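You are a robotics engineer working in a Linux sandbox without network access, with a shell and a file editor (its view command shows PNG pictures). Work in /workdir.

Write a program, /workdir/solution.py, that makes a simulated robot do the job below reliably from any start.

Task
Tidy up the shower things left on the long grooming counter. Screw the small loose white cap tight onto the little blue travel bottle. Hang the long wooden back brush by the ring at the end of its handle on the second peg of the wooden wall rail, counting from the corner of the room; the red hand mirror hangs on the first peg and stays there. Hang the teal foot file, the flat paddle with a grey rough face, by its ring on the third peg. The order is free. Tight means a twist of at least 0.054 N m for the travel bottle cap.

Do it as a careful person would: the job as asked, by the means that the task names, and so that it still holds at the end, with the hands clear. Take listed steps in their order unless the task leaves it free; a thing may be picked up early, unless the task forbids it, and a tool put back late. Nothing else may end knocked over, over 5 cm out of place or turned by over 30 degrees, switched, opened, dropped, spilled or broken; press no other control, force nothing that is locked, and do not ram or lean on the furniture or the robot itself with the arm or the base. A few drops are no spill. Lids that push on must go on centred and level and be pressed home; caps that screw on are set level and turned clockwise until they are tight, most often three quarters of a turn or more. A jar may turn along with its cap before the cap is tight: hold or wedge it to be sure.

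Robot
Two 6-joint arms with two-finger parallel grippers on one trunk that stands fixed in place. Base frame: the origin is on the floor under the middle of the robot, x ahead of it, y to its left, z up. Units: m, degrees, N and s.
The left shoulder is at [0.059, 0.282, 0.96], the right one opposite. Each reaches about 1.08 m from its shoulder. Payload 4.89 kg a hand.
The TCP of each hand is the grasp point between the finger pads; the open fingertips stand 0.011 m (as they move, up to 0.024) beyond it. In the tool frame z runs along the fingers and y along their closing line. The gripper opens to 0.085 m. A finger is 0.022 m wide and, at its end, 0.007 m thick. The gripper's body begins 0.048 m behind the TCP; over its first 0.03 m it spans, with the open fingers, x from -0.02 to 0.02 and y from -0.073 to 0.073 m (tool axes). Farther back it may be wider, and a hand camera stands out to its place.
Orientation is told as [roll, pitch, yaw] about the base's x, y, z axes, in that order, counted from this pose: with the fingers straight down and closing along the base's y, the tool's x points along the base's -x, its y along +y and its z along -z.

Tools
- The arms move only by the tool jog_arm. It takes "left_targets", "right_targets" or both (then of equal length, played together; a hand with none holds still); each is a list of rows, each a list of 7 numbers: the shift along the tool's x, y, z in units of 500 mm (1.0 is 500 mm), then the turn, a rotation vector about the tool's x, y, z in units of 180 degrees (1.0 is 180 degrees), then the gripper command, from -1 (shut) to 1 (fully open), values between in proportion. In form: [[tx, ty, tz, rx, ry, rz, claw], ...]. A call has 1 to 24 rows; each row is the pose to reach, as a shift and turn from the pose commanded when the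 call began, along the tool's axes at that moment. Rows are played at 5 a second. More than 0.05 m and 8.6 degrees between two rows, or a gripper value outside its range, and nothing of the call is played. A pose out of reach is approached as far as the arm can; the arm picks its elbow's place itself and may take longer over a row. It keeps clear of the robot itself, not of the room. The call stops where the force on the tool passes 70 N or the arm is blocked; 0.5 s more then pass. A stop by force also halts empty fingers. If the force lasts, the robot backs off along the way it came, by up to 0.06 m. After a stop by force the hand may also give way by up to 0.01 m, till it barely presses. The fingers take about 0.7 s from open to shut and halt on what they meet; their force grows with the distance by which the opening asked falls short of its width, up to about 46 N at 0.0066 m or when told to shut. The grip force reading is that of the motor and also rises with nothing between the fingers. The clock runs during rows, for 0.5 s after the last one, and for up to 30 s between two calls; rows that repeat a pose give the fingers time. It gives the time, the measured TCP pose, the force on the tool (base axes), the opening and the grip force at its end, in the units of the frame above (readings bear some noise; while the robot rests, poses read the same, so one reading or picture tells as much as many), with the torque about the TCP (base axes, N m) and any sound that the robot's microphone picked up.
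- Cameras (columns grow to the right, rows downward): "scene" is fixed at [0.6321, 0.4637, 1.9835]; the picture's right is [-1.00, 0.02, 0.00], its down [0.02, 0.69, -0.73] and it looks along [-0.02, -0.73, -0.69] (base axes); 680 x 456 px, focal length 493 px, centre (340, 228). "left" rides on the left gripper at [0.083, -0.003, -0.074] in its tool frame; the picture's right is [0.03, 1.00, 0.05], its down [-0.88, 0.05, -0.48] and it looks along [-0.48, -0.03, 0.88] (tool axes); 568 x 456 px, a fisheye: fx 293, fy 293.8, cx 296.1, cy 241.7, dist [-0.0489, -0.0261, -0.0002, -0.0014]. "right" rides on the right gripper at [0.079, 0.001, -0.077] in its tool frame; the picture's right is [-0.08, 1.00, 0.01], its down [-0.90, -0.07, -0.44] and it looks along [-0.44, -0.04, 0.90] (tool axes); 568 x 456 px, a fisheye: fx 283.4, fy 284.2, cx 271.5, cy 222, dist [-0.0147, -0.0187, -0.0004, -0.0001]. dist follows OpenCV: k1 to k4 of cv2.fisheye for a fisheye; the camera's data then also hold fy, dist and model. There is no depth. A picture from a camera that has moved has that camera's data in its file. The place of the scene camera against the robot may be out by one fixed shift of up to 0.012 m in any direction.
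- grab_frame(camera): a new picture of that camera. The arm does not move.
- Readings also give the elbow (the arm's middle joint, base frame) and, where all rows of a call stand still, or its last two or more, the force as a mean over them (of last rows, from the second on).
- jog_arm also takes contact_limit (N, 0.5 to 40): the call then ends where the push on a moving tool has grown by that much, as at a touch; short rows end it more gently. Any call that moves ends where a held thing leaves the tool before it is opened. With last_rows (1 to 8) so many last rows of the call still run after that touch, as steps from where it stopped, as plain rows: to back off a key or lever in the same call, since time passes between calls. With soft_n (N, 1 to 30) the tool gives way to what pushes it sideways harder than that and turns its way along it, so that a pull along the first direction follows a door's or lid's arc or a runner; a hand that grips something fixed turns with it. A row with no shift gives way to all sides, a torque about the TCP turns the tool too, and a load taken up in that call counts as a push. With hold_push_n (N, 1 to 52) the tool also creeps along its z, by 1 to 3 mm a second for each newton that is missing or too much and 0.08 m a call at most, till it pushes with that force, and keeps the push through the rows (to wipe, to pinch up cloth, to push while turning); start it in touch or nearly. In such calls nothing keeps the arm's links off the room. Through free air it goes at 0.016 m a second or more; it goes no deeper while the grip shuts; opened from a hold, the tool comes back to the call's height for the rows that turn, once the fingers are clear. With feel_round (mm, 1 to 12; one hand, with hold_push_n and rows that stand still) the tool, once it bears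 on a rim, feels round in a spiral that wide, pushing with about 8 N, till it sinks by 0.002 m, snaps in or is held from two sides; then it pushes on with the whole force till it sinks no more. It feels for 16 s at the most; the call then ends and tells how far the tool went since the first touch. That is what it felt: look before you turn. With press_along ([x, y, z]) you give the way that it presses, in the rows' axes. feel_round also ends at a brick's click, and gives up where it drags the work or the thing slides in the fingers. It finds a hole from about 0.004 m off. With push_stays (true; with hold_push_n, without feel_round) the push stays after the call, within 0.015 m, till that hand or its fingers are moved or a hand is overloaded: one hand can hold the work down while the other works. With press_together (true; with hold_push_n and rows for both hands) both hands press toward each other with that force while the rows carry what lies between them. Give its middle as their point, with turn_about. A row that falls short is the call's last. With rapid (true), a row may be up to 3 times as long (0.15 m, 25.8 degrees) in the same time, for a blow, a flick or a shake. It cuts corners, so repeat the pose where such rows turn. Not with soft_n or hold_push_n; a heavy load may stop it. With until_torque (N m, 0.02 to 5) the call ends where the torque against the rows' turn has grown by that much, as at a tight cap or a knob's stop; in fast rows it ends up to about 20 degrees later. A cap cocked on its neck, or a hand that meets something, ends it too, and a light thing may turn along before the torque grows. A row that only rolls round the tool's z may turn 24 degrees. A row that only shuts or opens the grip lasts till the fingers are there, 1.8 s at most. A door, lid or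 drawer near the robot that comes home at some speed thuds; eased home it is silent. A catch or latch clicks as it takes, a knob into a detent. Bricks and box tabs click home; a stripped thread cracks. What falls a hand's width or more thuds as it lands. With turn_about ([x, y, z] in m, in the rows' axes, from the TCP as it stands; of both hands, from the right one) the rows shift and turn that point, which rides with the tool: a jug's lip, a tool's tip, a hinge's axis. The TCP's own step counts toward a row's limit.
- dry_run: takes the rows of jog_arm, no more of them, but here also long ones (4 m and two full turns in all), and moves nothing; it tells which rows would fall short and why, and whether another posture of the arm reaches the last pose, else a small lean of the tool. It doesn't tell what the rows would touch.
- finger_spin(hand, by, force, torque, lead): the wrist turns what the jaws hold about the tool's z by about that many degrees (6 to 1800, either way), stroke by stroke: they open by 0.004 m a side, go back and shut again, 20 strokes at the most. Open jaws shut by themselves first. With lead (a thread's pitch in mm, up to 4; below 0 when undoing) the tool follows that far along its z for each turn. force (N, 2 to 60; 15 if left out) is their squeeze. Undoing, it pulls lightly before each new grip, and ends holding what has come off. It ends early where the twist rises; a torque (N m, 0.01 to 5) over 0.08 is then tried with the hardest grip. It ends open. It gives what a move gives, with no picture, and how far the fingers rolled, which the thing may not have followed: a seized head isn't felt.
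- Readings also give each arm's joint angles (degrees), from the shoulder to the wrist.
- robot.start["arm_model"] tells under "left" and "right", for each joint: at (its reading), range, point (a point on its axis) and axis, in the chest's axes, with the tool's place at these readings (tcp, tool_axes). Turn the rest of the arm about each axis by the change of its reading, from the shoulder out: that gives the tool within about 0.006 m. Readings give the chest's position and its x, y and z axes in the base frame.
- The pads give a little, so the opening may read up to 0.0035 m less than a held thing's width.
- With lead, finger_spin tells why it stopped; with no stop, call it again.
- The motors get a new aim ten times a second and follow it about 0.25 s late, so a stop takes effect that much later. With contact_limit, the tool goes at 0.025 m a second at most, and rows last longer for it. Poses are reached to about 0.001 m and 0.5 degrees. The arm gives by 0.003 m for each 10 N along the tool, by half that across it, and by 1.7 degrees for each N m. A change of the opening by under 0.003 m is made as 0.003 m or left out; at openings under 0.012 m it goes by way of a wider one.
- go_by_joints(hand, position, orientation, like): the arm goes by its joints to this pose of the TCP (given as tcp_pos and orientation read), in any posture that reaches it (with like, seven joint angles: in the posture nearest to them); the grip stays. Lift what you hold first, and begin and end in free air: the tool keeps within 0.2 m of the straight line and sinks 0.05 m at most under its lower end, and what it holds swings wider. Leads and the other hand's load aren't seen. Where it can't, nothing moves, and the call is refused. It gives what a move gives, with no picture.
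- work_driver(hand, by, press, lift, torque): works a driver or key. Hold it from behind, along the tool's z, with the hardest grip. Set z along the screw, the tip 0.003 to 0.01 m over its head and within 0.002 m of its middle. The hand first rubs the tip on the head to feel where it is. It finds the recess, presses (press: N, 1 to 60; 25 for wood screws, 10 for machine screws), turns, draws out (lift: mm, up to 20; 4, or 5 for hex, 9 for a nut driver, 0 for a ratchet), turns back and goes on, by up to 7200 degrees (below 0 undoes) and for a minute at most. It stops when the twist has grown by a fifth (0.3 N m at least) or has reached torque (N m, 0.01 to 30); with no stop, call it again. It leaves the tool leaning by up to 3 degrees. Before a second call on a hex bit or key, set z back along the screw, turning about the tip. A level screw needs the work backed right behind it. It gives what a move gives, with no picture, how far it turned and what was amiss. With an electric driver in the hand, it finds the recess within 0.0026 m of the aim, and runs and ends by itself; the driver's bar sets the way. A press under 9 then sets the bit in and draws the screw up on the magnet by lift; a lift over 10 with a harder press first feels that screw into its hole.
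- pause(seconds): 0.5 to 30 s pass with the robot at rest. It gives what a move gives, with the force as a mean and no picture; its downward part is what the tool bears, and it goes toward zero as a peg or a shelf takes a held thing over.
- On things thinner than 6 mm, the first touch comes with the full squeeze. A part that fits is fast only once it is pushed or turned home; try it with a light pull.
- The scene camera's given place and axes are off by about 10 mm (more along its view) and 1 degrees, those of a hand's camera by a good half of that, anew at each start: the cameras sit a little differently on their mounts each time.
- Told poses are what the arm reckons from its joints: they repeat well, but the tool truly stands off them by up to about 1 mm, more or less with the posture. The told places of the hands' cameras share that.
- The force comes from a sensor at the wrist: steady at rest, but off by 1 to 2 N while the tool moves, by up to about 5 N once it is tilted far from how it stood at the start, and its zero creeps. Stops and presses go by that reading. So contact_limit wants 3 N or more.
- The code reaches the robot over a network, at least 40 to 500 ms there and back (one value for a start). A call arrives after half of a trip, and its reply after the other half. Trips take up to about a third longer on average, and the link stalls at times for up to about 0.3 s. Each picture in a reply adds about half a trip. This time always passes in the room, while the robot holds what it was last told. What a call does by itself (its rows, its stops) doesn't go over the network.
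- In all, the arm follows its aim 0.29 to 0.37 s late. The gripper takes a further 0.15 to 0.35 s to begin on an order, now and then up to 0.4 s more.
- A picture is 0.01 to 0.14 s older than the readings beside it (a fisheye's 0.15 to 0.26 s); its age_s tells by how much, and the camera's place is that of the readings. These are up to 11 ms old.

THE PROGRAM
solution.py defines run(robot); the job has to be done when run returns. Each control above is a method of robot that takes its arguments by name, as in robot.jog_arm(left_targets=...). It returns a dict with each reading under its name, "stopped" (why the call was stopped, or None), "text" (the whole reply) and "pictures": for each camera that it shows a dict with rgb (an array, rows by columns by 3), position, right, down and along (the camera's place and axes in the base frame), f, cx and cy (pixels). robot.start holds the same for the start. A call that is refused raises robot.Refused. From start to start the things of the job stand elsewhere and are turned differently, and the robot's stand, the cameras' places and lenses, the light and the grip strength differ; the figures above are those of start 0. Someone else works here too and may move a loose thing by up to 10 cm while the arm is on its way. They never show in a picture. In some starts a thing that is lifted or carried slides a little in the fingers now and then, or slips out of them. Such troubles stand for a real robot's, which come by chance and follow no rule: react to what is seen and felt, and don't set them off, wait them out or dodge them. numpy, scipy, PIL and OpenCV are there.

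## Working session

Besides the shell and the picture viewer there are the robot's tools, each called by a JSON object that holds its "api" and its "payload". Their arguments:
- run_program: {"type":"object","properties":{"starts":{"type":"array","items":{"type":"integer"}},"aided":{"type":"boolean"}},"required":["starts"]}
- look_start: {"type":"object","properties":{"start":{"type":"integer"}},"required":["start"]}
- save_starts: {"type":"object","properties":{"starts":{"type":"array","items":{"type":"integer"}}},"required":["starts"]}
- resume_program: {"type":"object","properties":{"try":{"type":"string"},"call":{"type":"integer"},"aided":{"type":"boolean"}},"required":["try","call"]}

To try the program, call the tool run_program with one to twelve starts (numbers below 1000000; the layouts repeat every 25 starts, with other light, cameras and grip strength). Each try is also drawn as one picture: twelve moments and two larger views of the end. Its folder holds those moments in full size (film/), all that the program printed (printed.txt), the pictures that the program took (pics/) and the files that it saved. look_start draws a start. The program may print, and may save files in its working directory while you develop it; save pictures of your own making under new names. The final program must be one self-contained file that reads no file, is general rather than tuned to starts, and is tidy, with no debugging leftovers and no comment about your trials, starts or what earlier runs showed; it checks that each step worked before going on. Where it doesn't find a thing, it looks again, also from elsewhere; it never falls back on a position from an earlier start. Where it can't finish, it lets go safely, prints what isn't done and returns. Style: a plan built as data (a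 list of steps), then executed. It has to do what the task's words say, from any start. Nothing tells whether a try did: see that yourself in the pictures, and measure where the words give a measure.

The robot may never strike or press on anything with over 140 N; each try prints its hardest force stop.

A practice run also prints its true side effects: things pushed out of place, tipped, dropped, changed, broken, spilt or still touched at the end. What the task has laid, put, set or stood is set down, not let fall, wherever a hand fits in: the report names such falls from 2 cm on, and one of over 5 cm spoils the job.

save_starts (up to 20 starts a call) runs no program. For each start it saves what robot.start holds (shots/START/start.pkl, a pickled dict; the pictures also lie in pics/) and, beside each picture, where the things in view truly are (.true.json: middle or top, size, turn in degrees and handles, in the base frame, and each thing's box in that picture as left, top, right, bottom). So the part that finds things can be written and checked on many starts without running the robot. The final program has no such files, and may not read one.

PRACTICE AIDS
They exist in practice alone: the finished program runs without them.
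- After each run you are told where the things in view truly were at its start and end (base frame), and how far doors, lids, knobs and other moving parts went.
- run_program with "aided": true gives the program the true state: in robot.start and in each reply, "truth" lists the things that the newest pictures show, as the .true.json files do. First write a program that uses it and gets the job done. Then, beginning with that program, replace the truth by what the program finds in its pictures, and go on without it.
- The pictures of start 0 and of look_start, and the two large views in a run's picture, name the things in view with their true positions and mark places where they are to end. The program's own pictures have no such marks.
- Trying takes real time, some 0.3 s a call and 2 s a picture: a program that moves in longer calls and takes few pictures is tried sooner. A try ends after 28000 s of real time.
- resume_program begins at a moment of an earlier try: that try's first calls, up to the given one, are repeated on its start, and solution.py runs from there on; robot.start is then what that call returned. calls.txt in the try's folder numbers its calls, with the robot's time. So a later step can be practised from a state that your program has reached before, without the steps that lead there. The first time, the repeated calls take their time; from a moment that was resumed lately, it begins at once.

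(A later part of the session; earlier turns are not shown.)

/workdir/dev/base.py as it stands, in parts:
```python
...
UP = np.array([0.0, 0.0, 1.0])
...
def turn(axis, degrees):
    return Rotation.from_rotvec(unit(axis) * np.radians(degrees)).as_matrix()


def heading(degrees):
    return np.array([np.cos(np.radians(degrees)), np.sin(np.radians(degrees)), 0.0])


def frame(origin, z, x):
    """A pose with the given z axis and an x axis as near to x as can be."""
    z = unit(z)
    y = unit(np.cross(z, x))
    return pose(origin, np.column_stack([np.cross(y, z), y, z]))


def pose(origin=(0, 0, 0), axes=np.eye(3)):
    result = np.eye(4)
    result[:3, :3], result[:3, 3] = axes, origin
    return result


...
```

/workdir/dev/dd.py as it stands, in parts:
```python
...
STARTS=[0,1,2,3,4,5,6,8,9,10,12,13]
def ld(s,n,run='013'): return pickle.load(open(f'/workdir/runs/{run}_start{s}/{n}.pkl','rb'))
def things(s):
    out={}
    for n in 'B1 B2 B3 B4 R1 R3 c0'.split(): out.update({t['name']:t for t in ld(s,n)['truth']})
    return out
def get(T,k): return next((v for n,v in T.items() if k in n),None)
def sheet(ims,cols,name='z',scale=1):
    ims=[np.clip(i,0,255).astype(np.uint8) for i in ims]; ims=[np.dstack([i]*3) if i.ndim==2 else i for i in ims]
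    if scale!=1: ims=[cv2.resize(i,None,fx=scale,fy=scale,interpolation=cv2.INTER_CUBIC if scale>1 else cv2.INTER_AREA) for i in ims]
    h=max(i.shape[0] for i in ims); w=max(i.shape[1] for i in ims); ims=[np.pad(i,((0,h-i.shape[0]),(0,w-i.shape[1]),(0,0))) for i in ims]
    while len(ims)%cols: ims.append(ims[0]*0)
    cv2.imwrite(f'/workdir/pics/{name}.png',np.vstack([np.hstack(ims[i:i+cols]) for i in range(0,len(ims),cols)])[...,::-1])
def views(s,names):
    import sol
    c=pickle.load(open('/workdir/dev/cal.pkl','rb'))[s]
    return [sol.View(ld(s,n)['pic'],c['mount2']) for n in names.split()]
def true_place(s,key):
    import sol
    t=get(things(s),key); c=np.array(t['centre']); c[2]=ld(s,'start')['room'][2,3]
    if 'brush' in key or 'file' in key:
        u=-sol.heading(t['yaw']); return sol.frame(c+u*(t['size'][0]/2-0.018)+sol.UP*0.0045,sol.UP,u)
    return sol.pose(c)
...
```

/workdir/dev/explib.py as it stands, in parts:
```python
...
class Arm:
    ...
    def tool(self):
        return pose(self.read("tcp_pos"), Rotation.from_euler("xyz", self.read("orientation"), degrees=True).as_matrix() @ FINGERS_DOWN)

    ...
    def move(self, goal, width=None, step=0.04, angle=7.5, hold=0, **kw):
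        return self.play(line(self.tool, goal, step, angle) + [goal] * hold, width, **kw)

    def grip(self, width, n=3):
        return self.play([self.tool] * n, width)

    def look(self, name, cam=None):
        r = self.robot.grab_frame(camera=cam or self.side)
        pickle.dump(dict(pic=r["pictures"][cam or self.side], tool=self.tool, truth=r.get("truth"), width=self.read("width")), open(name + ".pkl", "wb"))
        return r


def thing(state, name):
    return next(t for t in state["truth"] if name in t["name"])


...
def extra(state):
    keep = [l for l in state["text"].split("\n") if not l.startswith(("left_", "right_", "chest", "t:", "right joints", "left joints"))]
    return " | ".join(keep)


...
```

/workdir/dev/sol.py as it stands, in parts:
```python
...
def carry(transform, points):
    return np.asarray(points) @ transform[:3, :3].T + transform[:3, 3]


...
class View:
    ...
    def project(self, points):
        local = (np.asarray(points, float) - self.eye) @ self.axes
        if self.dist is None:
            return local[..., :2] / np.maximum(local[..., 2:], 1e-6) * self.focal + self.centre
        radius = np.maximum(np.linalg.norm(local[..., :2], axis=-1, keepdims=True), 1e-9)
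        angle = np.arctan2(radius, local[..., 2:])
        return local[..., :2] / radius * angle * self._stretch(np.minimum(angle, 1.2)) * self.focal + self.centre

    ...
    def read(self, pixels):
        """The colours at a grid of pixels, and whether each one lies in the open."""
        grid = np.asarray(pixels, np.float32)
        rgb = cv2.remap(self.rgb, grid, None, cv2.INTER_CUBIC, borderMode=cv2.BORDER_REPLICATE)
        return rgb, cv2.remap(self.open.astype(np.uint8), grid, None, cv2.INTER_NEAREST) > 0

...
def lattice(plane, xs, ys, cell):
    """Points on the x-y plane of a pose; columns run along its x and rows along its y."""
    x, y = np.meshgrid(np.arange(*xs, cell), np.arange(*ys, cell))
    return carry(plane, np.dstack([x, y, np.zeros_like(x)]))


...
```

View /workdir/start0/pics/000_scene.png

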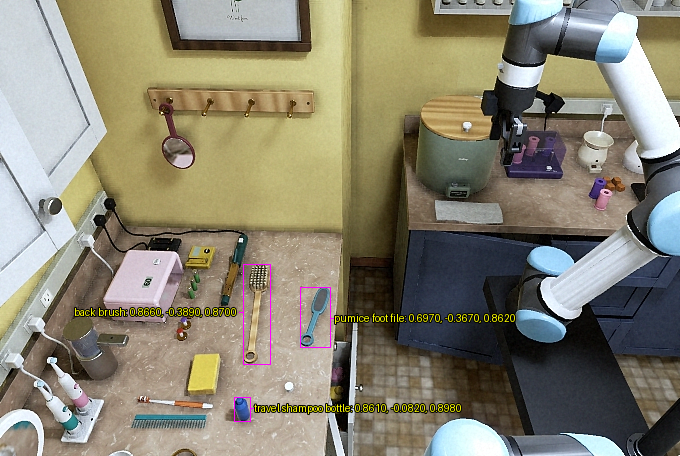

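```bash
cd /workdir/dev; cat > t14.py <<'E'
from dd import *
import sol
np.set_printoptions(precision=3,suppress=True,linewidth=220)
for s in STARTS:
    room=ld(s,'start')['room']; I=np.linalg.inv(room); T=things(s); yaw=np.degrees(np.arctan2(room[1,0],room[0,0]))
    out=[]
    for k in ('back brush','foot file','shampoo bottle','bottle cap'):
        P=true_place(s,k); p=sol.carry(I,P[:3,3]); 
        out.append(f"{k[:6]} {p[0]:.3f},{p[1]:.3f} y{(np.degrees(np.arctan2(P[1,0],P[0,0]))-yaw+180)%360-180:.0f} rR{np.hypot(*(P[:2,3]-[0.06,-0.42])):.3f}"+(f" rL{np.hypot(*(P[:2,3]-[0.06,0.42])):.3f}" if 'sham' in k else ''))
    print(s,f'yaw {yaw:.0f} root',sol.carry(I,[0.06,-0.42,0.96]),' | '.join(out))
s=3
room=ld(s,'start')['room']; I=np.linalg.inv(room)
for n,t in things(s).items():
    if 'centre' in t:
        p=sol.carry(I,t['centre'])
        if -0.1<p[0]<0.8 and -0.05<p[1]<1.6 and -0.05<p[2]<0.7: print(n,p,t.get('size'),t.get('yaw'))
E
python3 t14.py
```

```text
0 yaw -4 root [-0.589  0.245  0.102] back b 0.199,0.485 y95 rR0.824 | foot f 0.058,0.426 y79 rR0.672 | shampo 0.185,0.641 y4 rR0.869 rL0.945 | bottle 0.088,0.566 y4 rR0.748
1 yaw -1 root [-0.546  0.158  0.092] back b 0.195,0.482 y91 rR0.809 | foot f 0.081,0.367 y103 rR0.661 | shampo 0.009,0.304 y1 rR0.574 rL0.898 | bottle 0.087,0.558 y1 rR0.748
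2 yaw -39 root [-0.234  0.325  0.093] back b 0.243,0.466 y76 rR0.498 | foot f 0.129,0.398 y76 rR0.371 | shampo 0.040,0.541 y39 rR0.349 rL0.917 | bottle 0.088,0.566 y39 rR0.402
3 yaw 4 root [-0.582  0.169  0.095] back b 0.213,0.462 y84 rR0.848 | foot f 0.100,0.382 y80 rR0.715 | shampo 0.286,0.436 y-4 rR0.909 rL0.996 | bottle 0.078,0.571 y-4 rR0.773
4 yaw 0 root [-0.506  0.196  0.103] back b 0.171,0.478 y98 rR0.733 | foot f 0.083,0.379 y93 rR0.616 | shampo 0.276,0.359 y0 rR0.799 rL1.034 | bottle 0.086,0.566 y0 rR0.698
5 yaw 2 root [-0.629  0.196  0.1  ] back b 0.222,0.466 y80 rR0.893 | foot f 0.131,0.361 y38 rR0.778 | shampo 0.014,0.407 y-2 rR0.677 rL0.878 | bottle 0.076,0.559 y-2 rR0.793
6 yaw -6 root [-0.485  0.176  0.109] back b 0.215,0.465 y88 rR0.757 | foot f 0.097,0.369 y102 rR0.613 | shampo 0.043,0.342 y6 rR0.553 rL0.908 | bottle 0.085,0.565 y6 rR0.690
8 yaw 7 root [-0.616  0.143  0.099] back b 0.226,0.466 y79 rR0.902 | foot f 0.095,0.399 y97 rR0.755 | shampo 0.047,0.701 y-7 rR0.867 rL0.627 | bottle 0.084,0.565 y-7 rR0.817
9 yaw -1 root [-0.482  0.179  0.098] back b 0.202,0.488 y92 rR0.751 | foot f 0.092,0.345 y92 rR0.598 | shampo 0.025,0.268 y1 rR0.515 rL0.915 | bottle 0.085,0.565 y1 rR0.686
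10 yaw -6 root [-0.459  0.224  0.096] back b 0.172,0.462 y102 rR0.675 | foot f 0.097,0.435 y75 rR0.595 | shampo 0.133,0.502 y6 rR0.654 rL0.882 | bottle 0.084,0.564 y6 rR0.641
12 yaw 5 root [-0.643  0.213  0.108] back b 0.223,0.476 y81 rR0.905 | foot f 0.115,0.352 y65 rR0.771 | shampo 0.058,0.652 y-5 rR0.828 rL0.741 | bottle 0.086,0.565 y-5 rR0.810
13 yaw 3 root [-0.614  0.317  0.104] back b 0.226,0.470 y82 rR0.854 | foot f 0.016,0.366 y117 rR0.631 | shampo 0.190,0.613 y-3 rR0.857 rL0.939 | bottle 0.085,0.566 y-3 rR0.742
travel shampoo bottle [0.286 0.436 0.041] [0.03, 0.03, 0.081] 174.0
back brush [0.198 0.313 0.013] [0.336, 0.062, 0.025] -92.0
pumice foot file [0.086 0.3   0.005] [0.202, 0.042, 0.009] -96.0
travel bottle cap [0.078 0.571 0.007] [0.021, 0.02, 0.014] -34.0
sponge [0.3   0.545 0.016] None None
bangle [0.296 0.761 0.005] [0.066, 0.066, 0.01] 4.0
toothbrush [0.356 0.62  0.008] [0.011, 0.185, 0.016] -88.0
comb [0.356 0.666 0.003] [0.032, 0.17, 0.005] -83.0
gel nail tip stand [0.39  0.34  0.016] [0.028, 0.028, 0.031] 23.0
rinse cup [0.4   0.805 0.043] [0.072, 0.068, 0.085] -86.0
measuring jug [0.32  0.922 0.068] [0.096, 0.139, 0.135] 74.0
rechargeable battery [0.361 0.257 0.026] [0.014, 0.014, 0.05] -97.0
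curling iron clamp [0.301 0.201 0.039] None None
curling iron [0.301 0.189 0.016] [0.277, 0.044, 0.032] -86.0
curling iron switch [0.3   0.09  0.034] None None
hand mirror [0.44  0.05  0.387] [0.21, 0.092, 0.009] 150.0
nail lamp start button [0.501 0.251 0.099] None None
battery tester [0.4   0.111 0.016] [0.085, 0.075, 0.031] -92.0
nail lamp [0.531 0.296 0.049] [0.19, 0.15, 0.098] -86.0
battery charger [0.551 0.115 0.017] [0.085, 0.1, 0.033] -86.0
```

```bash
cd /workdir/dev; cat > t15.py <<'E'
from dd import *
import sol
ims=[]
for s in STARTS:
    room=ld(s,'start')['room']; vs=views(s,'B1 B2 B3 B4')
    pts=sol.lattice(room,(-0.05,0.55),(0,1.1),0.002)
    acc=[]
    for v in vs:
        rgb,seen=v.read(v.project(pts)); rgb[~seen]=np.nan; acc.append(rgb)
    im=np.nan_to_num(np.nanmedian(acc,axis=0)).astype(np.uint8).copy(); cv2.putText(im,str(s),(3,16),0,0.6,(255,0,0),2); ims.append(im)
sheet(ims,6)
E
python3 t15.py 2>/dev/null
```

```text
(no output)
```

View /workdir/pics/z.png

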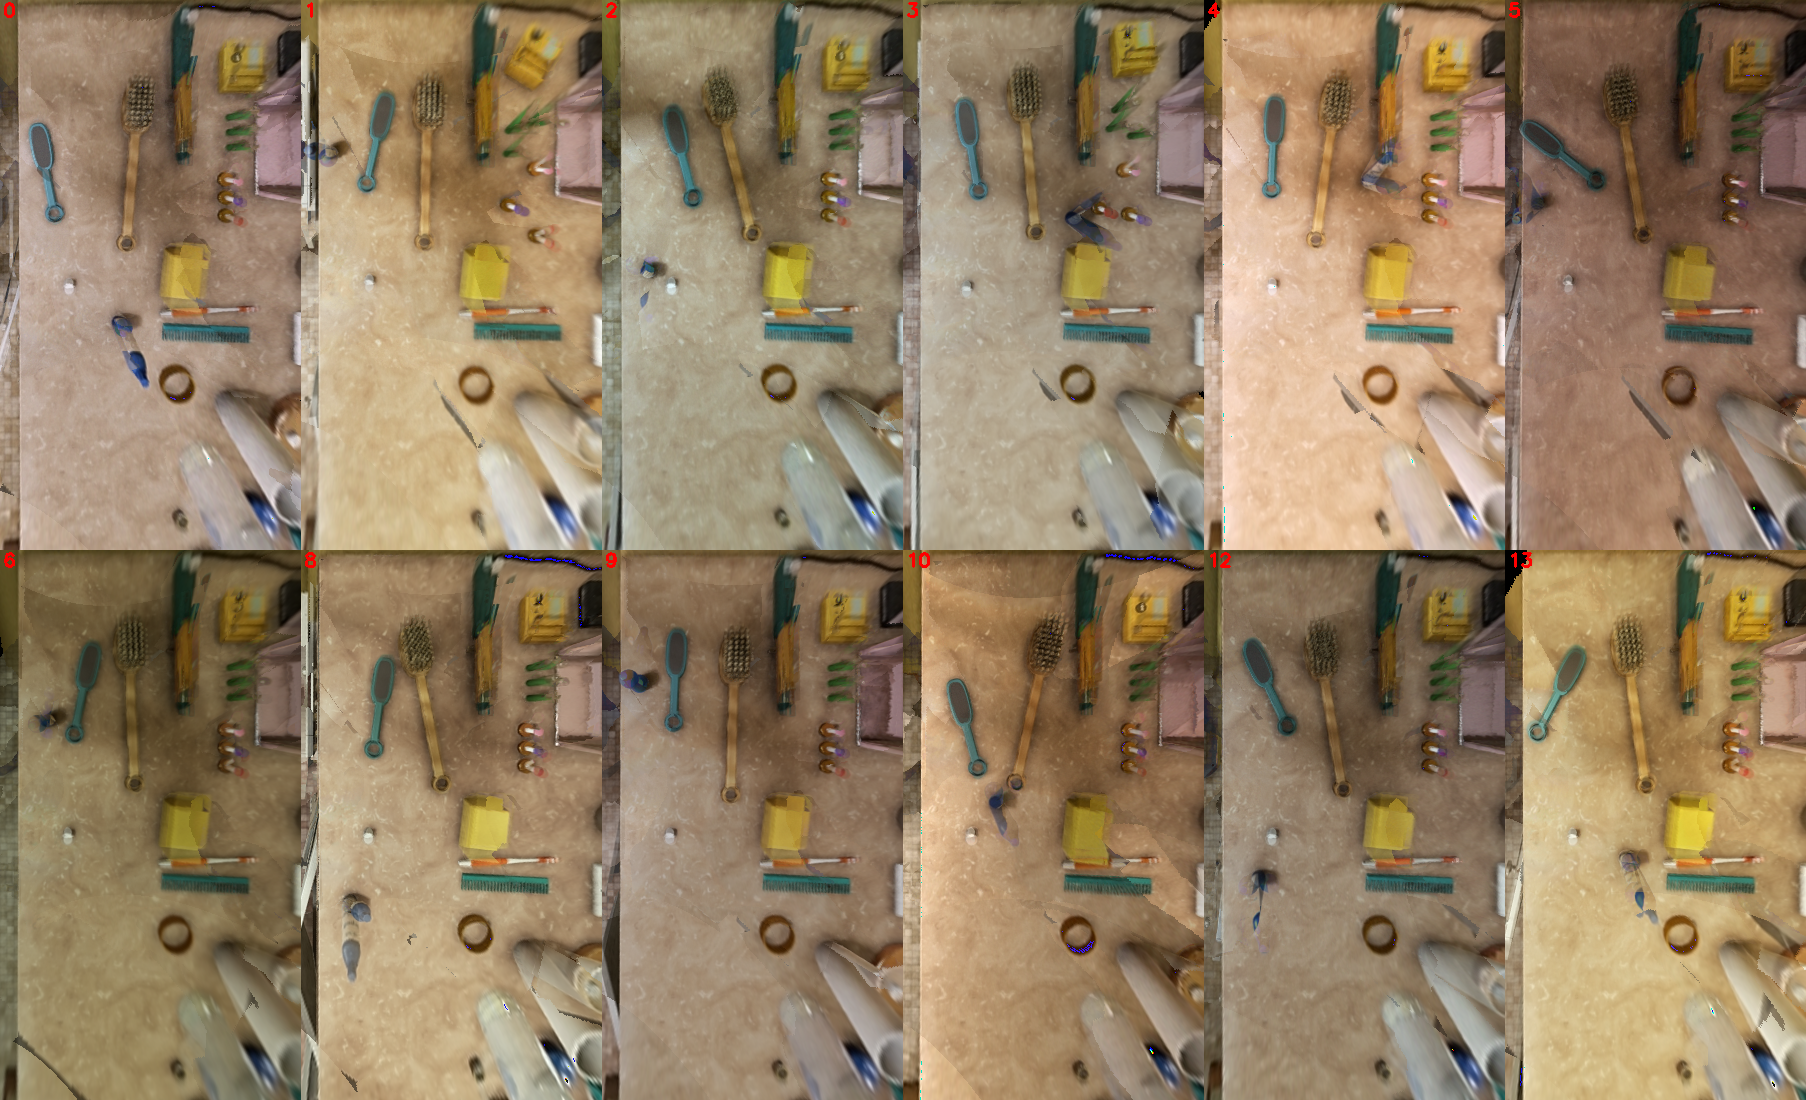

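```bash
cd /workdir; tail -25 runs/010_start0/calls.txt | cut -c1-200; cut -c1-260 runs/010_start0/printed.txt | tail -32
```

```text
35 69.8 s jog_arm
36 73.2 s jog_arm
37 78.5 s jog_arm
38 80.3 s jog_arm
39 82.6 s jog_arm
40 86.1 s jog_arm
41 86.5 s dry_run
42 87.0 s dry_run
43 87.4 s dry_run
44 87.8 s dry_run
45 88.2 s dry_run
46 88.6 s dry_run
47 92.2 s go_by_joints
48 94.2 s go_by_joints
49 96.6 s go_by_joints
50 97.0 s dry_run
51 97.4 s dry_run
52 97.9 s dry_run
53 98.3 s dry_run
54 98.7 s dry_run
55 99.1 s dry_run
56 99.5 s dry_run
57 99.9 s dry_run
58 100.4 s grab_frame
59 101.0 s grab_frame
push [0.8626, -0.0821, 0.9641] F [0.7, 0.5, 3.7] Mz -0.01 | b [0.861, -0.082] 27.0 0 cap [0.863, -0.082, 0.945] rel 329.0 
  wiggle [0.8626, -0.0818, 0.9642] F [0.2, 0.9, 5.0] Mz -0.01 | b [0.861, -0.082] 27.0 0 cap [0.864, -0.081, 0.945] rel 339.0 
push [0.8621, -0.0821, 0.9642] F [1.0, 0.3, 4.5] Mz 0.01 | b [0.861, -0.082] 27.0 0 cap [0.863, -0.082, 0.945] rel 329.0 
  wiggle [0.8624, -0.0813, 0.9641] F [1.1, 0.5, 5.8] Mz -0.01 | b [0.861, -0.081] 28.0 0 cap [0.863, -0.081, 0.945] rel 338.0 
push [0.8615, -0.0822, 0.9642] F [0.7, 0.4, 3.8] Mz 0.0 | b [0.861, -0.081] 28.0 0 cap [0.862, -0.082, 0.945] rel 328.0 
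  wiggle [0.8617, -0.082, 0.9642] F [1.1, 1.2, 5.5] Mz 0.0 | b [0.861, -0.082] 28.0 0 cap [0.862, -0.081, 0.945] rel 338.0 
push [0.8605, -0.0818, 0.9637] F [-0.2, 0.6, 3.6] Mz -0.01 | b [0.861, -0.082] 28.0 0 cap [0.861, -0.082, 0.945] rel 328.0 
  wiggle [0.8609, -0.0823, 0.9576] F [0.1, 0.1, 6.1] Mz -0.01 | b [0.862, -0.082] 30.0 0 cap [0.862, -0.082, 0.939] rel 337.0 
run [0.8615, -0.082, 0.9564] F [2.1, 0.3, 7.4] Mz 0.01 | b [0.862, -0.083] 29.0 0 cap [0.861, -0.083, 0.938] rel 221.0 
[  14.    59.8   27.3   87.1   89.9 -148.8]
regrip [0.8607, -0.0822, 0.9519] F [0.2, 0.4, 0.2] Mz -0.02 | b [0.862, -0.082] 29.0 0 cap [0.862, -0.082, 0.938] rel 221.0 
[ 20.7  34.4  79.6 158.2  82.1  -8.2] 
45 0.03 every row is in reach
45 0.04 every row is in reach
40 0.03 every row is in reach
40 0.04 every row is in reach
35 0.03 every row is in reach
35 0.04 every row is in reach
goj [15. 10. 70. 40. 20.  0.] -> [14.9  9.9 70.2 40.3 20.   0. ] 92.2 
goj [ 15.  10.  70.  10. -20.   0.] -> [ 15.   10.1  69.8   9.8 -19.8   0.1] 94.2 
[ 18.84662657  33.31583308  78.3160909    6.24407419 -77.26011746
  -3.47316092]
goj [ 19.  33.  78.   6. -77.  -3.] -> [ 18.8  33.3  78.4   6.5 -77.2  -3.4] 96.6 
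10 0.035 every row is in reach
10 0.045 every row is in reach
15 0.035 every row is in reach
15 0.045 every row is in reach
20 0.035 every row is in reach
20 0.045 every row is in reach
25 0.035 every row is in reach
25 0.045 every row is in reach
```

```bash
cd /workdir/dev; cat > e13.py <<'E'


def run(robot):
    R = Arm(robot, "right"); L = Arm(robot, "left"); L.claw = 0.05 / 0.0425 - 1
    z0 = 0.858
    def rep(tag, r=None):
        r = r or R.state
        b, c = thing(r, "shampoo bottle"), thing(r, "bottle cap")
        print(tag, r["t"], r["right_tcp_pos"], r["right_joint angles"][6], "F", r["right_contact_force"], "Mz", r["right_moment"][2], "w", r["right_width"], r["right_finger_force"], "L", r["left_contact_force"], r["left_moment"][2], r["left_width"], r["left_finger_force"], "| b", b["centre"], b["yaw"], b["tilt"], "rel", (c["yaw"] - b["yaw"]) % 360, extra(r)[:260])
        return np.array(b["centre"])
    R.state = R.look("a"); rep("start")
    R.move(R.tool @ pose(axes=turn(UP, 100)), angle=12, hold_push_n=6); rep("run")
    R.grip(0.03, 1)
    b = R.tool[:2, 3]
    az = np.degrees(np.arctan2(b[1] - 0.42, b[0] - 0.06))
    def ltool(tau, h, back):
        z = heading(az) * np.cos(np.radians(tau)) - UP * np.sin(np.radians(tau))
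        return frame(np.array([*b, z0 + h]) - z * (0.01 + back), z, UP)
    R.move(frame((*b, z0 + 0.098), -UP, heading(az + 15))); rep("back")
    L.move(ltool(18, 0.043, 0.07)); L.move(ltool(18, 0.043, 0), step=0.005, contact_limit=5); rep("left in", L.state); L.look("l0")
    L.grip(0.027, 1); rep("left grip", L.state); L.look("l1"); R.state = R.look("r1")
    R.state = robot.finger_spin(hand="right", by=200, force=15, torque=0.07, lead=2.7); rep("spin")
    print(R.state["text"]); print(list(R.state))
    R.look("r2")
E
cat base.py explib.py e13.py > ../solution.py
```

```text
(no output)
```

{"api": "resume_program", "payload": {"try": "010_start0", "call": 59, "aided": true}}

```text
start 0: the program crashed; ended at 102 s after 1 calls; force stops 0; side effects: travel shampoo/cap is still touched; picture: runs/014_start0/film.png
truly, at the start (base frame, m): travel shampoo bottle middle [0.861, -0.082, 0.898], turned 27.0 degrees; back brush middle [0.866, -0.389, 0.87], turned -89.0 degrees; second peg top [0.962, -0.682, 1.342], turned 176.0 degrees; pumice foot file middle [0.697, -0.367, 0.862], turned -105.0 degrees; third peg top [0.853, -0.674, 1.342], turned 176.0 degrees
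truly, at the end (base frame, m): travel shampoo bottle middle [0.862, -0.082, 0.898], turned 29.0 degrees; back brush middle [0.866, -0.389, 0.87], turned -89.0 degrees; second peg top [0.962, -0.682, 1.342], turned 176.0 degrees; pumice foot file middle [0.697, -0.367, 0.862], turned -105.0 degrees; third peg top [0.853, -0.674, 1.342], turned 176.0 degrees; travel bottle cap middle [0.862, -0.082, 0.938], turned -110.0 degrees; sponge middle [0.972, -0.186, 0.873]; bangle middle [0.983, 0.028, 0.863], turned -4.0 degrees; comb middle [1.036, -0.071, 0.86], turned -91.0 degrees; toothbrush middle [1.033, -0.116, 0.866], turned -96.0 degrees; rinse cup middle [1.091, 0.065, 0.9], turned -94.0 degrees; gel nail tip stand middle [1.057, -0.309, 0.873], turned -4.0 degrees; measuring jug middle [1.021, 0.188, 0.925], turned 66.0 degrees; gel nail tip stand middle [1.055, -0.344, 0.873], turned -4.0 degrees; gel nail tip stand middle [1.052, -0.38, 0.873], turned -4.0 degrees; electric toothbrush middle [1.239, -0.104, 0.954], turned -94.0 degrees
Traceback (most recent call last):
  File "solution.py", line 253, in run
    R.state = R.look("a"); rep("start")
                           ~~~^^^^^^^^^
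  File "solution.py", line 251, in rep
    print(tag, r["t"], r["right_tcp_pos"], r["right_joint angles"][6], "F", r["right_contact_force"], "Mz", r["right_moment"][2], "w", r["right_width"], r["right_finger_force"], "L", r["left_contact_force"], r["left_moment"][2], r["left_width"], r["left_finger_force"], "| b", b["centre"], b["yaw"], b["tilt"], "rel", (c["yaw"] - b["yaw"]) % 360, extra(r)[:260])
               ~^^^^^
KeyError: 't'
```

```bash
cd /workdir/dev; sed -i 's/R.state = R.look("a"); rep("start")/R.look("a"); L.state = R.state = robot.pause(seconds=0.5); rep("start")/; s/R.state = R.look("r1")/R.look("r1")/' e13.py; cat base.py explib.py e13.py > ../solution.py
```

```text
(no output)
```

{"api": "resume_program", "payload": {"try": "010_start0", "call": 59, "aided": true}}

```text
start 0: the program ran to its end; ended at 137 s after 13 calls; force stops 0; side effects: travel shampoo is still touched; picture: runs/015_start0/film.png
truly, at the start (base frame, m): travel shampoo bottle middle [0.861, -0.082, 0.898], turned 27.0 degrees; back brush middle [0.866, -0.389, 0.87], turned -89.0 degrees; second peg top [0.962, -0.682, 1.342], turned 176.0 degrees; pumice foot file middle [0.697, -0.367, 0.862], turned -105.0 degrees; third peg top [0.853, -0.674, 1.342], turned 176.0 degrees
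truly, at the end (base frame, m): travel shampoo bottle middle [0.862, -0.082, 0.898], turned 29.0 degrees; back brush middle [0.866, -0.389, 0.87], turned -89.0 degrees; second peg top [0.962, -0.682, 1.342], turned 176.0 degrees; pumice foot file middle [0.697, -0.367, 0.862], turned -105.0 degrees; third peg top [0.853, -0.674, 1.342], turned 176.0 degrees; travel bottle cap middle [0.862, -0.082, 0.936], turned 96.0 degrees; sponge middle [0.972, -0.186, 0.873]; bangle middle [0.983, 0.028, 0.863], turned -4.0 degrees; comb middle [1.036, -0.071, 0.86], turned -91.0 degrees; toothbrush middle [1.033, -0.116, 0.866], turned -96.0 degrees; rinse cup middle [1.091, 0.065, 0.9], turned -94.0 degrees; gel nail tip stand middle [1.057, -0.309, 0.873], turned -4.0 degrees; measuring jug middle [1.021, 0.188, 0.925], turned 66.0 degrees; gel nail tip stand middle [1.055, -0.344, 0.873], turned -4.0 degrees; gel nail tip stand middle [1.052, -0.38, 0.873], turned -4.0 degrees; electric toothbrush power button middle [1.224, -0.103, 0.975], slid to -0.0 (shut 0.0, open 0.003)
truly, parts that move: electric toothbrush power button slides from 0 (shut) to 3 (open) mm: -0 at the start, -0 to -0 on the way, -0 at the end
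start 103.1 [0.8609, -0.0819, 0.952] -148.8 F [0.3, 0.5, 0.6] Mz -0.02 w 0.0207 45.7 L [4.2, -0.5, -1.1] -0.32 0.0504 0.0 | b [0.862, -0.082, 0.898] 29.0 0 rel 221.0 
run 106.0 [0.8613, -0.0819, 0.951] -48.9 F [1.9, 0.2, 4.4] Mz 0.01 w 0.0207 45.9 L [3.9, 0.0, -0.6] -0.34 0.0504 0.0 | b [0.861, -0.082, 0.898] 29.0 0 rel 121.0 
back 112.0 [0.8608, -0.0821, 0.9526] -148.9 F [0.2, 0.6, -0.6] Mz 0.0 w 0.0297 0.1 L [3.8, 0.1, -1.1] -0.35 0.0504 0.0 | b [0.861, -0.082, 0.898] 29.0 0 rel 121.0 
left in 117.6 [0.8609, -0.0821, 0.9528] -148.9 F [0.0, 0.3, 0.4] Mz 0.01 w 0.0297 0.0 L [3.7, 0.9, -1.4] -0.45 0.0504 0.1 | b [0.861, -0.082, 0.898] 29.0 0 rel 121.0 
left grip 120.0 [0.8609, -0.0821, 0.9528] -148.9 F [0.1, 0.3, 0.6] Mz 0.01 w 0.0297 0.1 L [3.5, 0.5, -1.2] -0.39 0.0297 17.3 | b [0.862, -0.082, 0.898] 29.0 0 rel 121.0 
spin 135.9 [0.8613, -0.0823, 0.9525] -133.5 F [0.2, 0.6, -0.4] Mz 0.0 w 0.0313 0.1 L [3.2, 0.5, -1.4] -0.32 0.0297 18.1 | b [0.862, -0.082, 0.898] 29.0 0 rel 67.0 fingers rolled: 39.0 | strokes: 2 | stopped: the twist at the wrist rose to the torque asked for
t: 135.9
left_tcp_pos: [0.8536, -0.0758, 0.905]
left_orientation: [-0.5, 72.0, 147.6]
left_contact_force: [3.2, 0.5, -1.4]
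left_mean force: [2.92, 0.17, -1.31]
left_moment: [-0.24, -0.04, -0.32]
left_width: 0.0297
left_finger_force: 18.1
left_joint angles: [21.1, 55.9, 0.0, 52.4, 0.0, -79.7, -3.5]
left_elbow: [0.3861, 0.287, 1.198]
right_tcp_pos: [0.8613, -0.0823, 0.9525]
right_orientation: [0.0, -0.3, 147.4]
right_contact_force: [0.2, 0.6, -0.4]
right_mean force: [0.2, 0.72, -0.2]
right_moment: [-0.06, 0.04, 0.0]
right_width: 0.0313
right_finger_force: 0.1
right_joint angles: [13.9, 60.1, 0.0, 26.4, 86.4, 89.8, -133.5]
right_elbow: [0.4162, -0.324, 1.1721]
chest position: [-0.0, 0.0001, 0.96]
chest axes: [[1.0, 0.0, 0.0], [0.0, 1.0, 0.0], [0.0, 0.0, 1.0]]
fingers rolled: 39.0
strokes: 2
stopped: the twist at the wrist rose to the torque asked for
['stopped', 'text', 't', 'left_tcp_pos', 'left_orientation', 'left_contact_force', 'left_mean force', 'left_moment', 'left_width', 'left_finger_force', 'left_joint angles', 'left_elbow', 'right_tcp_pos', 'right_orientation', 'right_contact_force', 'right_mean force', 'right_moment', 'right_width', 'right_finger_force', 'right_joint angles', 'right_elbow', 'chest position', 'chest axes', 'fingers rolled', 'strokes', 'truth', 'pictures']
```

```bash
cd /workdir/dev; cat > e14.py <<'E'


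def run(robot):
    R = Arm(robot, "right")
    def rep(tag):
        r = R.state
        b, c = thing(r, "shampoo bottle"), thing(r, "bottle cap")
        print(tag, r["t"], r["right_tcp_pos"][2], r["right_joint angles"][6], "F", r["right_contact_force"], "Mz", r["right_moment"][2], r["left_moment"][2], "w", r["right_width"], r["right_finger_force"], "| b", b["yaw"], "rel", (c["yaw"] - b["yaw"]) % 360, extra(r)[:160])
    R.look("a"); R.state = robot.pause(seconds=0.5); rep("start")
    R.grip(0.0, 1); rep("grip")
    for limit, angle in ((0.07, 1), (0.09, 3), (0.09, 8)):
        R.move(R.tool @ pose(axes=turn(UP, 24)), angle=angle, until_torque=limit); rep(f"until {limit}")
        for k in range(2):
            R.state = robot.pause(seconds=0.5); rep("  rest")
        R.grip(0.03, 1); rep("  open"); R.grip(0.0, 1); rep("  grip")
        R.move(R.tool @ pose(axes=turn(UP, -20)), angle=1, until_torque=0.05); rep("  undo")
        R.grip(0.03, 1); R.grip(0.0, 1)
    for k in range(8):
        R.move(R.tool @ pose(axes=turn(UP, 3)), angle=1); rep("more")
E
cat base.py explib.py e14.py > ../solution.py; tail -4 ../runs/015_start0/calls.txt
```

```text
69 120.4 s grab_frame
70 121.0 s grab_frame
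71 135.9 s finger_spin
72 136.3 s grab_frame
```

{"api": "resume_program", "payload": {"try": "015_start0", "call": 72, "aided": true}}

```text
start 0: the program ran to its end; ended at 192 s after 35 calls; force stops 0; side effects: travel shampoo is still touched; travel shampoo/cap is still touched; picture: runs/016_start0/film.png
truly, at the start (base frame, m): travel shampoo bottle middle [0.861, -0.082, 0.898], turned 27.0 degrees; back brush middle [0.866, -0.389, 0.87], turned -89.0 degrees; second peg top [0.962, -0.682, 1.342], turned 176.0 degrees; pumice foot file middle [0.697, -0.367, 0.862], turned -105.0 degrees; third peg top [0.853, -0.674, 1.342], turned 176.0 degrees
truly, at the end (base frame, m): travel shampoo bottle middle [0.86, -0.081, 0.898], turned 9.0 degrees; back brush middle [0.866, -0.389, 0.87], turned -89.0 degrees; second peg top [0.962, -0.682, 1.342], turned 176.0 degrees; pumice foot file middle [0.697, -0.367, 0.862], turned -105.0 degrees; third peg top [0.853, -0.674, 1.342], turned 176.0 degrees; travel bottle cap middle [0.86, -0.081, 0.936], turned 73.0 degrees; sponge middle [0.972, -0.186, 0.873]; bangle middle [0.983, 0.028, 0.863], turned -4.0 degrees; comb middle [1.036, -0.071, 0.86], turned -91.0 degrees; toothbrush middle [1.033, -0.116, 0.866], turned -96.0 degrees; rinse cup middle [1.091, 0.065, 0.9], turned -94.0 degrees; gel nail tip stand middle [1.057, -0.309, 0.873], turned -4.0 degrees; measuring jug middle [1.021, 0.188, 0.925], turned 66.0 degrees; gel nail tip stand middle [1.055, -0.344, 0.873], turned -4.0 degrees; gel nail tip stand middle [1.052, -0.38, 0.873], turned -4.0 degrees; electric toothbrush middle [1.239, -0.104, 0.954], turned -94.0 degrees
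do 149.3 0.9527 -132.8 F [0.3, 0.6, -0.5] Mz 0.07 -0.38 w 0.0207 46.1 | b 29.0 rel 66.0 stopped in row 3 (right hand): the torque grew by the amount asked; the commanded pose is now the measured one
until 0.09 153.8 0.9529 -130.8 F [0.0, -0.1, 0.1] Mz -0.02 -0.3 w 0.0207 46.3 | b 28.0 rel 65.0 stopped in row 3 (right hand): the torque grew by the amount asked; the commanded pose is now the measured one
  rest 155.2 0.9529 -130.8 F [0.3, 0.0, -0.1] Mz -0.03 -0.27 w 0.0207 46.2 | b 28.0 rel 65.0 
  rest 156.6 0.9529 -130.8 F [0.2, 0.0, 0.0] Mz -0.03 -0.3 w 0.0207 45.5 | b 28.0 rel 65.0 
  open 158.6 0.9529 -130.8 F [0.4, -0.5, -0.2] Mz 0.01 -0.34 w 0.0299 0.1 | b 28.0 rel 65.0 
  grip 160.2 0.9529 -130.8 F [0.8, -0.5, 0.1] Mz 0.01 -0.36 w 0.0207 46.1 | b 28.0 rel 65.0 
  undo 161.5 0.9529 -131.4 F [0.9, 0.5, -0.5] Mz 0.07 -0.44 w 0.0207 45.8 | b 28.0 rel 65.0 stopped in row 3 (right hand): the torque grew by the amount asked; the commanded pose is now the measured one
until 0.09 166.1 0.953 -128.5 F [-0.9, 0.5, -0.4] Mz -0.1 -0.3 w 0.0207 46.2 | b 21.0 rel 70.0 stopped in row 2 (right hand): the torque grew by the amount asked; the commanded pose is now the measured one
  rest 167.6 0.953 -128.9 F [-0.9, -0.6, -0.3] Mz -0.09 -0.27 w 0.0207 45.8 | b 21.0 rel 70.0 
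  rest 168.9 0.953 -128.9 F [-1.0, -0.5, -0.2] Mz -0.09 -0.26 w 0.0207 45.7 | b 21.0 rel 70.0 
  open 170.6 0.953 -128.9 F [-0.1, 0.0, -0.4] Mz -0.02 -0.36 w 0.0299 0.2 | b 20.0 rel 71.0 
  grip 172.2 0.9531 -128.9 F [-0.4, -0.2, -0.2] Mz -0.02 -0.36 w 0.0207 45.8 | b 20.0 rel 71.0 
  undo 173.5 0.9532 -129.4 F [-0.1, 0.4, 0.0] Mz 0.05 -0.41 w 0.0207 46.1 | b 20.0 rel 72.0 stopped in row 3 (right hand): the torque grew by the amount asked; the commanded pose is now the measured one
more 178.8 0.9533 -126.2 F [0.1, 0.6, -0.6] Mz 0.07 -0.44 w 0.0207 45.9 | b 20.0 rel 69.0 
more 180.4 0.9533 -123.3 F [0.4, -0.2, -0.3] Mz 0.06 -0.45 w 0.0207 45.8 | b 20.0 rel 66.0 
more 182.1 0.9533 -120.8 F [0.0, 0.4, -0.1] Mz 0.31 -0.71 w 0.0207 46.0 | b 19.0 rel 64.0 
more 184.4 0.9533 -117.6 F [0.5, 0.4, 0.4] Mz 0.25 -0.61 w 0.0207 46.1 | b 16.0 rel 64.0 
more 186.2 0.9533 -114.9 F [0.6, 0.1, -0.5] Mz 0.36 -0.71 w 0.0207 45.8 | b 13.0 rel 64.0 
more 187.9 0.9533 -112.0 F [-0.3, -0.1, -0.3] Mz 0.45 -0.84 w 0.0207 45.7 | b 11.0 rel 64.0 
more 189.5 0.9533 -109.0 F [0.3, -0.2, 0.3] Mz 0.46 -0.88 w 0.0207 45.9 | b 10.0 rel 63.0 
more 191.4 0.9533 -106.1 F [-0.7, -0.4, -0.2] Mz 0.51 -0.92 w 0.0205 45.4 | b 9.0 rel 64.0
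```

```bash
cd /workdir; head -10 runs/016_start0/printed.txt | cut -c1-220; grep -n "undo\|tighten\|until" runs/009_start0/printed.txt | cut -c1-160 | head -30
```

```text
start 138.5 0.9525 -133.5 F [0.1, 0.6, -0.1] Mz 0.0 -0.36 w 0.0313 0.0 | b 29.0 rel 67.0 
grip 140.3 0.9526 -133.5 F [0.3, 1.0, 0.3] Mz -0.01 -0.31 w 0.0207 45.5 | b 29.0 rel 67.0 
until 0.07 141.8 0.9526 -132.3 F [0.5, 0.2, -0.1] Mz -0.06 -0.25 w 0.0207 45.0 | b 29.0 rel 65.0 stopped in row 3 (right hand): the torque grew by the amount asked; the commanded pose is now the measured one
  rest 143.2 0.9526 -132.3 F [0.6, 0.5, -0.2] Mz -0.06 -0.26 w 0.0207 46.1 | b 29.0 rel 65.0 
  rest 144.7 0.9526 -132.3 F [0.5, 0.6, 0.0] Mz -0.05 -0.21 w 0.0207 45.9 | b 29.0 rel 65.0 
  open 146.3 0.9526 -132.3 F [0.3, 0.2, -0.3] Mz 0.01 -0.32 w 0.0299 0.0 | b 29.0 rel 65.0 
  grip 147.9 0.9527 -132.3 F [0.4, 0.3, 0.0] Mz 0.01 -0.35 w 0.0207 45.5 | b 29.0 rel 65.0 
  undo 149.3 0.9527 -132.8 F [0.3, 0.6, -0.5] Mz 0.07 -0.38 w 0.0207 46.1 | b 29.0 rel 66.0 stopped in row 3 (right hand): the torque grew by the amount asked; the commanded pose is now the measured one
until 0.09 153.8 0.9529 -130.8 F [0.0, -0.1, 0.1] Mz -0.02 -0.3 w 0.0207 46.3 | b 28.0 rel 65.0 stopped in row 3 (right hand): the torque grew by the amount asked; the commanded pose is now the measured one
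  rest 155.2 0.9529 -130.8 F [0.3, 0.0, -0.1] Mz -0.03 -0.27 w 0.0207 46.2 | b 28.0 rel 65.0 
13:undo 4 0.9542 -2.1 Fz 3.2 Mz -0.02 w 0.0207 | b 4.0 cap 0.936 rel 51.0 
14:undo 8 0.9542 6.1 Fz 8.4 Mz -0.01 w 0.0207 | b 8.0 cap 0.936 rel 55.0 
15:undo 12 0.9542 14.0 Fz 11.4 Mz -0.07 w 0.0207 | b 11.0 cap 0.936 rel 60.0 
16:undo 16 0.9543 22.1 Fz 17.2 Mz -0.04 w 0.0207 | b 12.0 cap 0.936 rel 67.0 
17:tighten 26 0.9538 -27.5 Fz 26.7 Mz 0.18 w 0.0207 | b -9.0 cap 0.936 rel 39.0 
19:undo 8 0.9538 -20.2 Fz 7.8 Mz -0.02 w 0.0207 | b -2.0 cap 0.936 rel 39.0 
20:undo 12 0.9539 -12.0 Fz 11.6 Mz -0.03 w 0.0207 | b 4.0 cap 0.936 rel 41.0 
21:undo 16 0.954 -4.0 Fz 15.0 Mz -0.02 w 0.0207 | b 7.0 cap 0.936 rel 46.0 
22:undo 20 0.954 4.0 Fz 20.2 Mz -0.07 w 0.0207 | b 8.0 cap 0.936 rel 53.0 
23:undo 24 0.9541 11.8 Fz 23.3 Mz -0.05 w 0.0207 | b 8.0 cap 0.936 rel 61.0 
24:undo 28 0.9541 19.9 Fz 29.3 Mz -0.07 w 0.0207 | b 9.0 cap 0.936 rel 68.0 
25:undo 32 0.9542 27.8 Fz 31.1 Mz -0.01 w 0.0207 | b 10.0 cap 0.936 rel 75.0 
26:undo 32 0.9542 35.9 Fz 30.4 Mz -0.06 w 0.0207 | b 10.0 cap 0.936 rel 83.0 
27:undo 32 0.9543 44.1 Fz 33.2 Mz -0.03 w 0.0207 | b 11.0 cap 0.936 rel 90.0 
28:until 0.9537 -5.6 Fz 30.6 Mz 0.06 w 0.0207 | b 10.0 cap 0.936 rel 42.0 
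29:undo 8 0.9537 1.8 Fz 7.8 Mz -0.05 w 0.0207 | b 17.0 cap 0.936 rel 42.0 
30:undo 12 0.9538 9.8 Fz 13.4 Mz -0.04 w 0.0207 | b 20.0 cap 0.936 rel 47.0 
31:undo 16 0.9538 18.0 Fz 16.9 Mz -0.07 w 0.0207 | b 21.0 cap 0.936 rel 54.0 
32:undo 20 0.9539 26.0 Fz 20.5 Mz -0.05 w 0.0207 | b 21.0 cap 0.936 rel 62.0 
33:undo 24 0.954 34.0 Fz 25.5 Mz -0.07 w 0.0207 | b 22.0 cap 0.936 rel 69.0 
34:undo 28 0.954 42.0 Fz 28.1 Mz -0.03 w 0.0207 | b 22.0 cap 0.936 rel 77.0 
35:undo 32 0.9541 50.0 Fz 31.8 Mz -0.01 w 0.0207 | b 23.0 cap 0.936 rel 85.0 
36:undo 32 0.9541 58.0 Fz 30.3 Mz -0.06 w 0.0207 | b 23.0 cap 0.936 rel 92.0 
```

```bash
cd /workdir/dev; cat > e14.py <<'E'


def run(robot):
    R = Arm(robot, "right")
    def rep(tag):
        r = R.state
        b, c = thing(r, "shampoo bottle"), thing(r, "bottle cap")
        print(tag, r["right_joint angles"][6], r["right_contact_force"][2], "Mz", r["right_moment"][2], round(-r["left_moment"][2] - 0.34, 2), r["right_finger_force"], "b", b["yaw"], "rel", (c["yaw"] - b["yaw"]) % 360, extra(r)[:30])
    R.look("a"); R.state = robot.pause(seconds=0.5); rep("start")
    R.grip(0.0, 1); rep("grip")
    for d in [-3] * 4 + [-6] * 6 + [-15] * 3 + [15] * 3 + [6] * 6 + [3] * 4 + [1] * 5:
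        R.move(R.tool @ pose((0, 0, d / 360 * 0.0027), turn(UP, d)), angle=3); rep(str(d))
E
cat base.py explib.py e14.py > ../solution.py
```

```text
(no output)
```

{"api": "resume_program", "payload": {"try": "015_start0", "call": 72, "aided": true}}

```text
start 0: the program ran to its end; ended at 187 s after 34 calls; force stops 0; side effects: travel shampoo is still touched; travel shampoo/cap is still touched; picture: runs/017_start0/film.png
truly, at the start (base frame, m): travel shampoo bottle middle [0.861, -0.082, 0.898], turned 27.0 degrees; back brush middle [0.866, -0.389, 0.87], turned -89.0 degrees; second peg top [0.962, -0.682, 1.342], turned 176.0 degrees; pumice foot file middle [0.697, -0.367, 0.862], turned -105.0 degrees; third peg top [0.853, -0.674, 1.342], turned 176.0 degrees
truly, at the end (base frame, m): travel shampoo bottle middle [0.857, -0.077, 0.899], turned -14.0 degrees; back brush middle [0.866, -0.389, 0.87], turned -89.0 degrees; second peg top [0.962, -0.682, 1.342], turned 176.0 degrees; pumice foot file middle [0.697, -0.367, 0.862], turned -105.0 degrees; third peg top [0.853, -0.674, 1.342], turned 176.0 degrees; travel bottle cap middle [0.857, -0.076, 0.936], turned 50.0 degrees; sponge middle [0.972, -0.186, 0.873]; bangle middle [0.983, 0.028, 0.863], turned -4.0 degrees; comb middle [1.036, -0.071, 0.86], turned -91.0 degrees; toothbrush middle [1.033, -0.116, 0.866], turned -96.0 degrees; rinse cup middle [1.091, 0.065, 0.9], turned -94.0 degrees; gel nail tip stand middle [1.057, -0.309, 0.873], turned -4.0 degrees; measuring jug middle [1.021, 0.188, 0.925], turned 66.0 degrees; gel nail tip stand middle [1.055, -0.344, 0.873], turned -4.0 degrees; gel nail tip stand middle [1.052, -0.38, 0.873], turned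 -4.0 degrees; electric toothbrush power button middle [1.224, -0.103, 0.975], slid to -0.0 (shut 0.0, open 0.003)
truly, parts that move: electric toothbrush power button slides from 0 (shut) to 3 (open) mm: -0 at the start, -0 to -0 on the way, -0 at the end
start -133.5 -0.2 Mz 0.0 -0.02 0.0 b 29.0 rel 67.0 
grip -133.5 0.0 Mz -0.01 -0.01 45.9 b 29.0 rel 67.0 
-3 -136.3 0.2 Mz -0.06 -0.09 45.6 b 29.0 rel 69.0 
-3 -139.6 -0.2 Mz -0.07 -0.06 45.4 b 29.0 rel 73.0 
-3 -142.2 -0.2 Mz -0.06 -0.1 45.6 b 29.0 rel 75.0 
-3 -145.4 -0.5 Mz -0.05 -0.08 46.0 b 29.0 rel 79.0 
-6 -151.4 -0.1 Mz -0.04 -0.05 46.1 b 29.0 rel 85.0 
-6 -157.5 0.6 Mz -0.01 -0.04 45.5 b 29.0 rel 91.0 
-6 -163.5 -0.1 Mz -0.03 -0.01 45.8 b 29.0 rel 97.0 
-6 -169.4 -0.1 Mz -0.01 -0.02 46.1 b 29.0 rel 103.0 
-6 -175.4 2.6 Mz -0.01 -0.02 45.5 b 29.0 rel 109.0 
-6 -175.3 2.6 Mz 0.0 -0.06 46.0 b 29.0 rel 109.0 right hand out of reach, appro
-15 -175.2 2.8 Mz 0.0 0.0 45.6 b 29.0 rel 109.0 right hand out of reach, appro
-15 -175.5 2.6 Mz 0.0 -0.04 46.1 b 29.0 rel 109.0 right hand out of reach, appro
-15 -175.4 2.4 Mz 0.0 -0.04 45.6 b 29.0 rel 109.0 right hand out of reach, appro
15 -160.5 2.1 Mz -0.01 -0.01 45.6 b 29.0 rel 94.0 
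15 -145.7 2.3 Mz 0.06 0.02 45.8 b 29.0 rel 79.0 
15 -130.8 2.8 Mz 0.22 0.19 45.6 b 29.0 rel 64.0 
6 -125.0 3.1 Mz 0.32 0.29 46.0 b 24.0 rel 64.0 
6 -118.6 2.9 Mz 0.21 0.17 45.4 b 17.0 rel 64.0 
6 -113.0 2.5 Mz 0.39 0.36 45.3 b 12.0 rel 64.0 
6 -107.2 2.8 Mz 0.47 0.4 45.9 b 9.0 rel 64.0 
6 -101.4 3.5 Mz 0.53 0.49 45.6 b 8.0 rel 63.0 
6 -95.3 3.1 Mz 0.52 0.46 46.2 b 3.0 rel 63.0 
3 -92.2 2.9 Mz 0.51 0.47 45.9 b 0.0 rel 64.0 
3 -89.2 3.3 Mz 0.48 0.45 46.0 b -2.0 rel 63.0 
3 -86.4 3.7 Mz 0.48 0.46 46.1 b -5.0 rel 64.0 
3 -83.3 3.7 Mz 0.45 0.43 46.1 b -8.0 rel 64.0 
1 -82.1 3.4 Mz 0.44 0.42 45.9 b -9.0 rel 63.0 
1 -81.0 5.0 Mz 0.41 0.39 45.7 b -11.0 rel 64.0 
1 -80.0 3.5 Mz 0.33 0.33 45.1 b -12.0 rel 64.0 
1 -79.1 3.8 Mz 0.31 0.28 45.7 b -13.0 rel 65.0 
1 -77.9 3.6 Mz 0.3 0.29 45.8 b -14.0 rel 64.0
```

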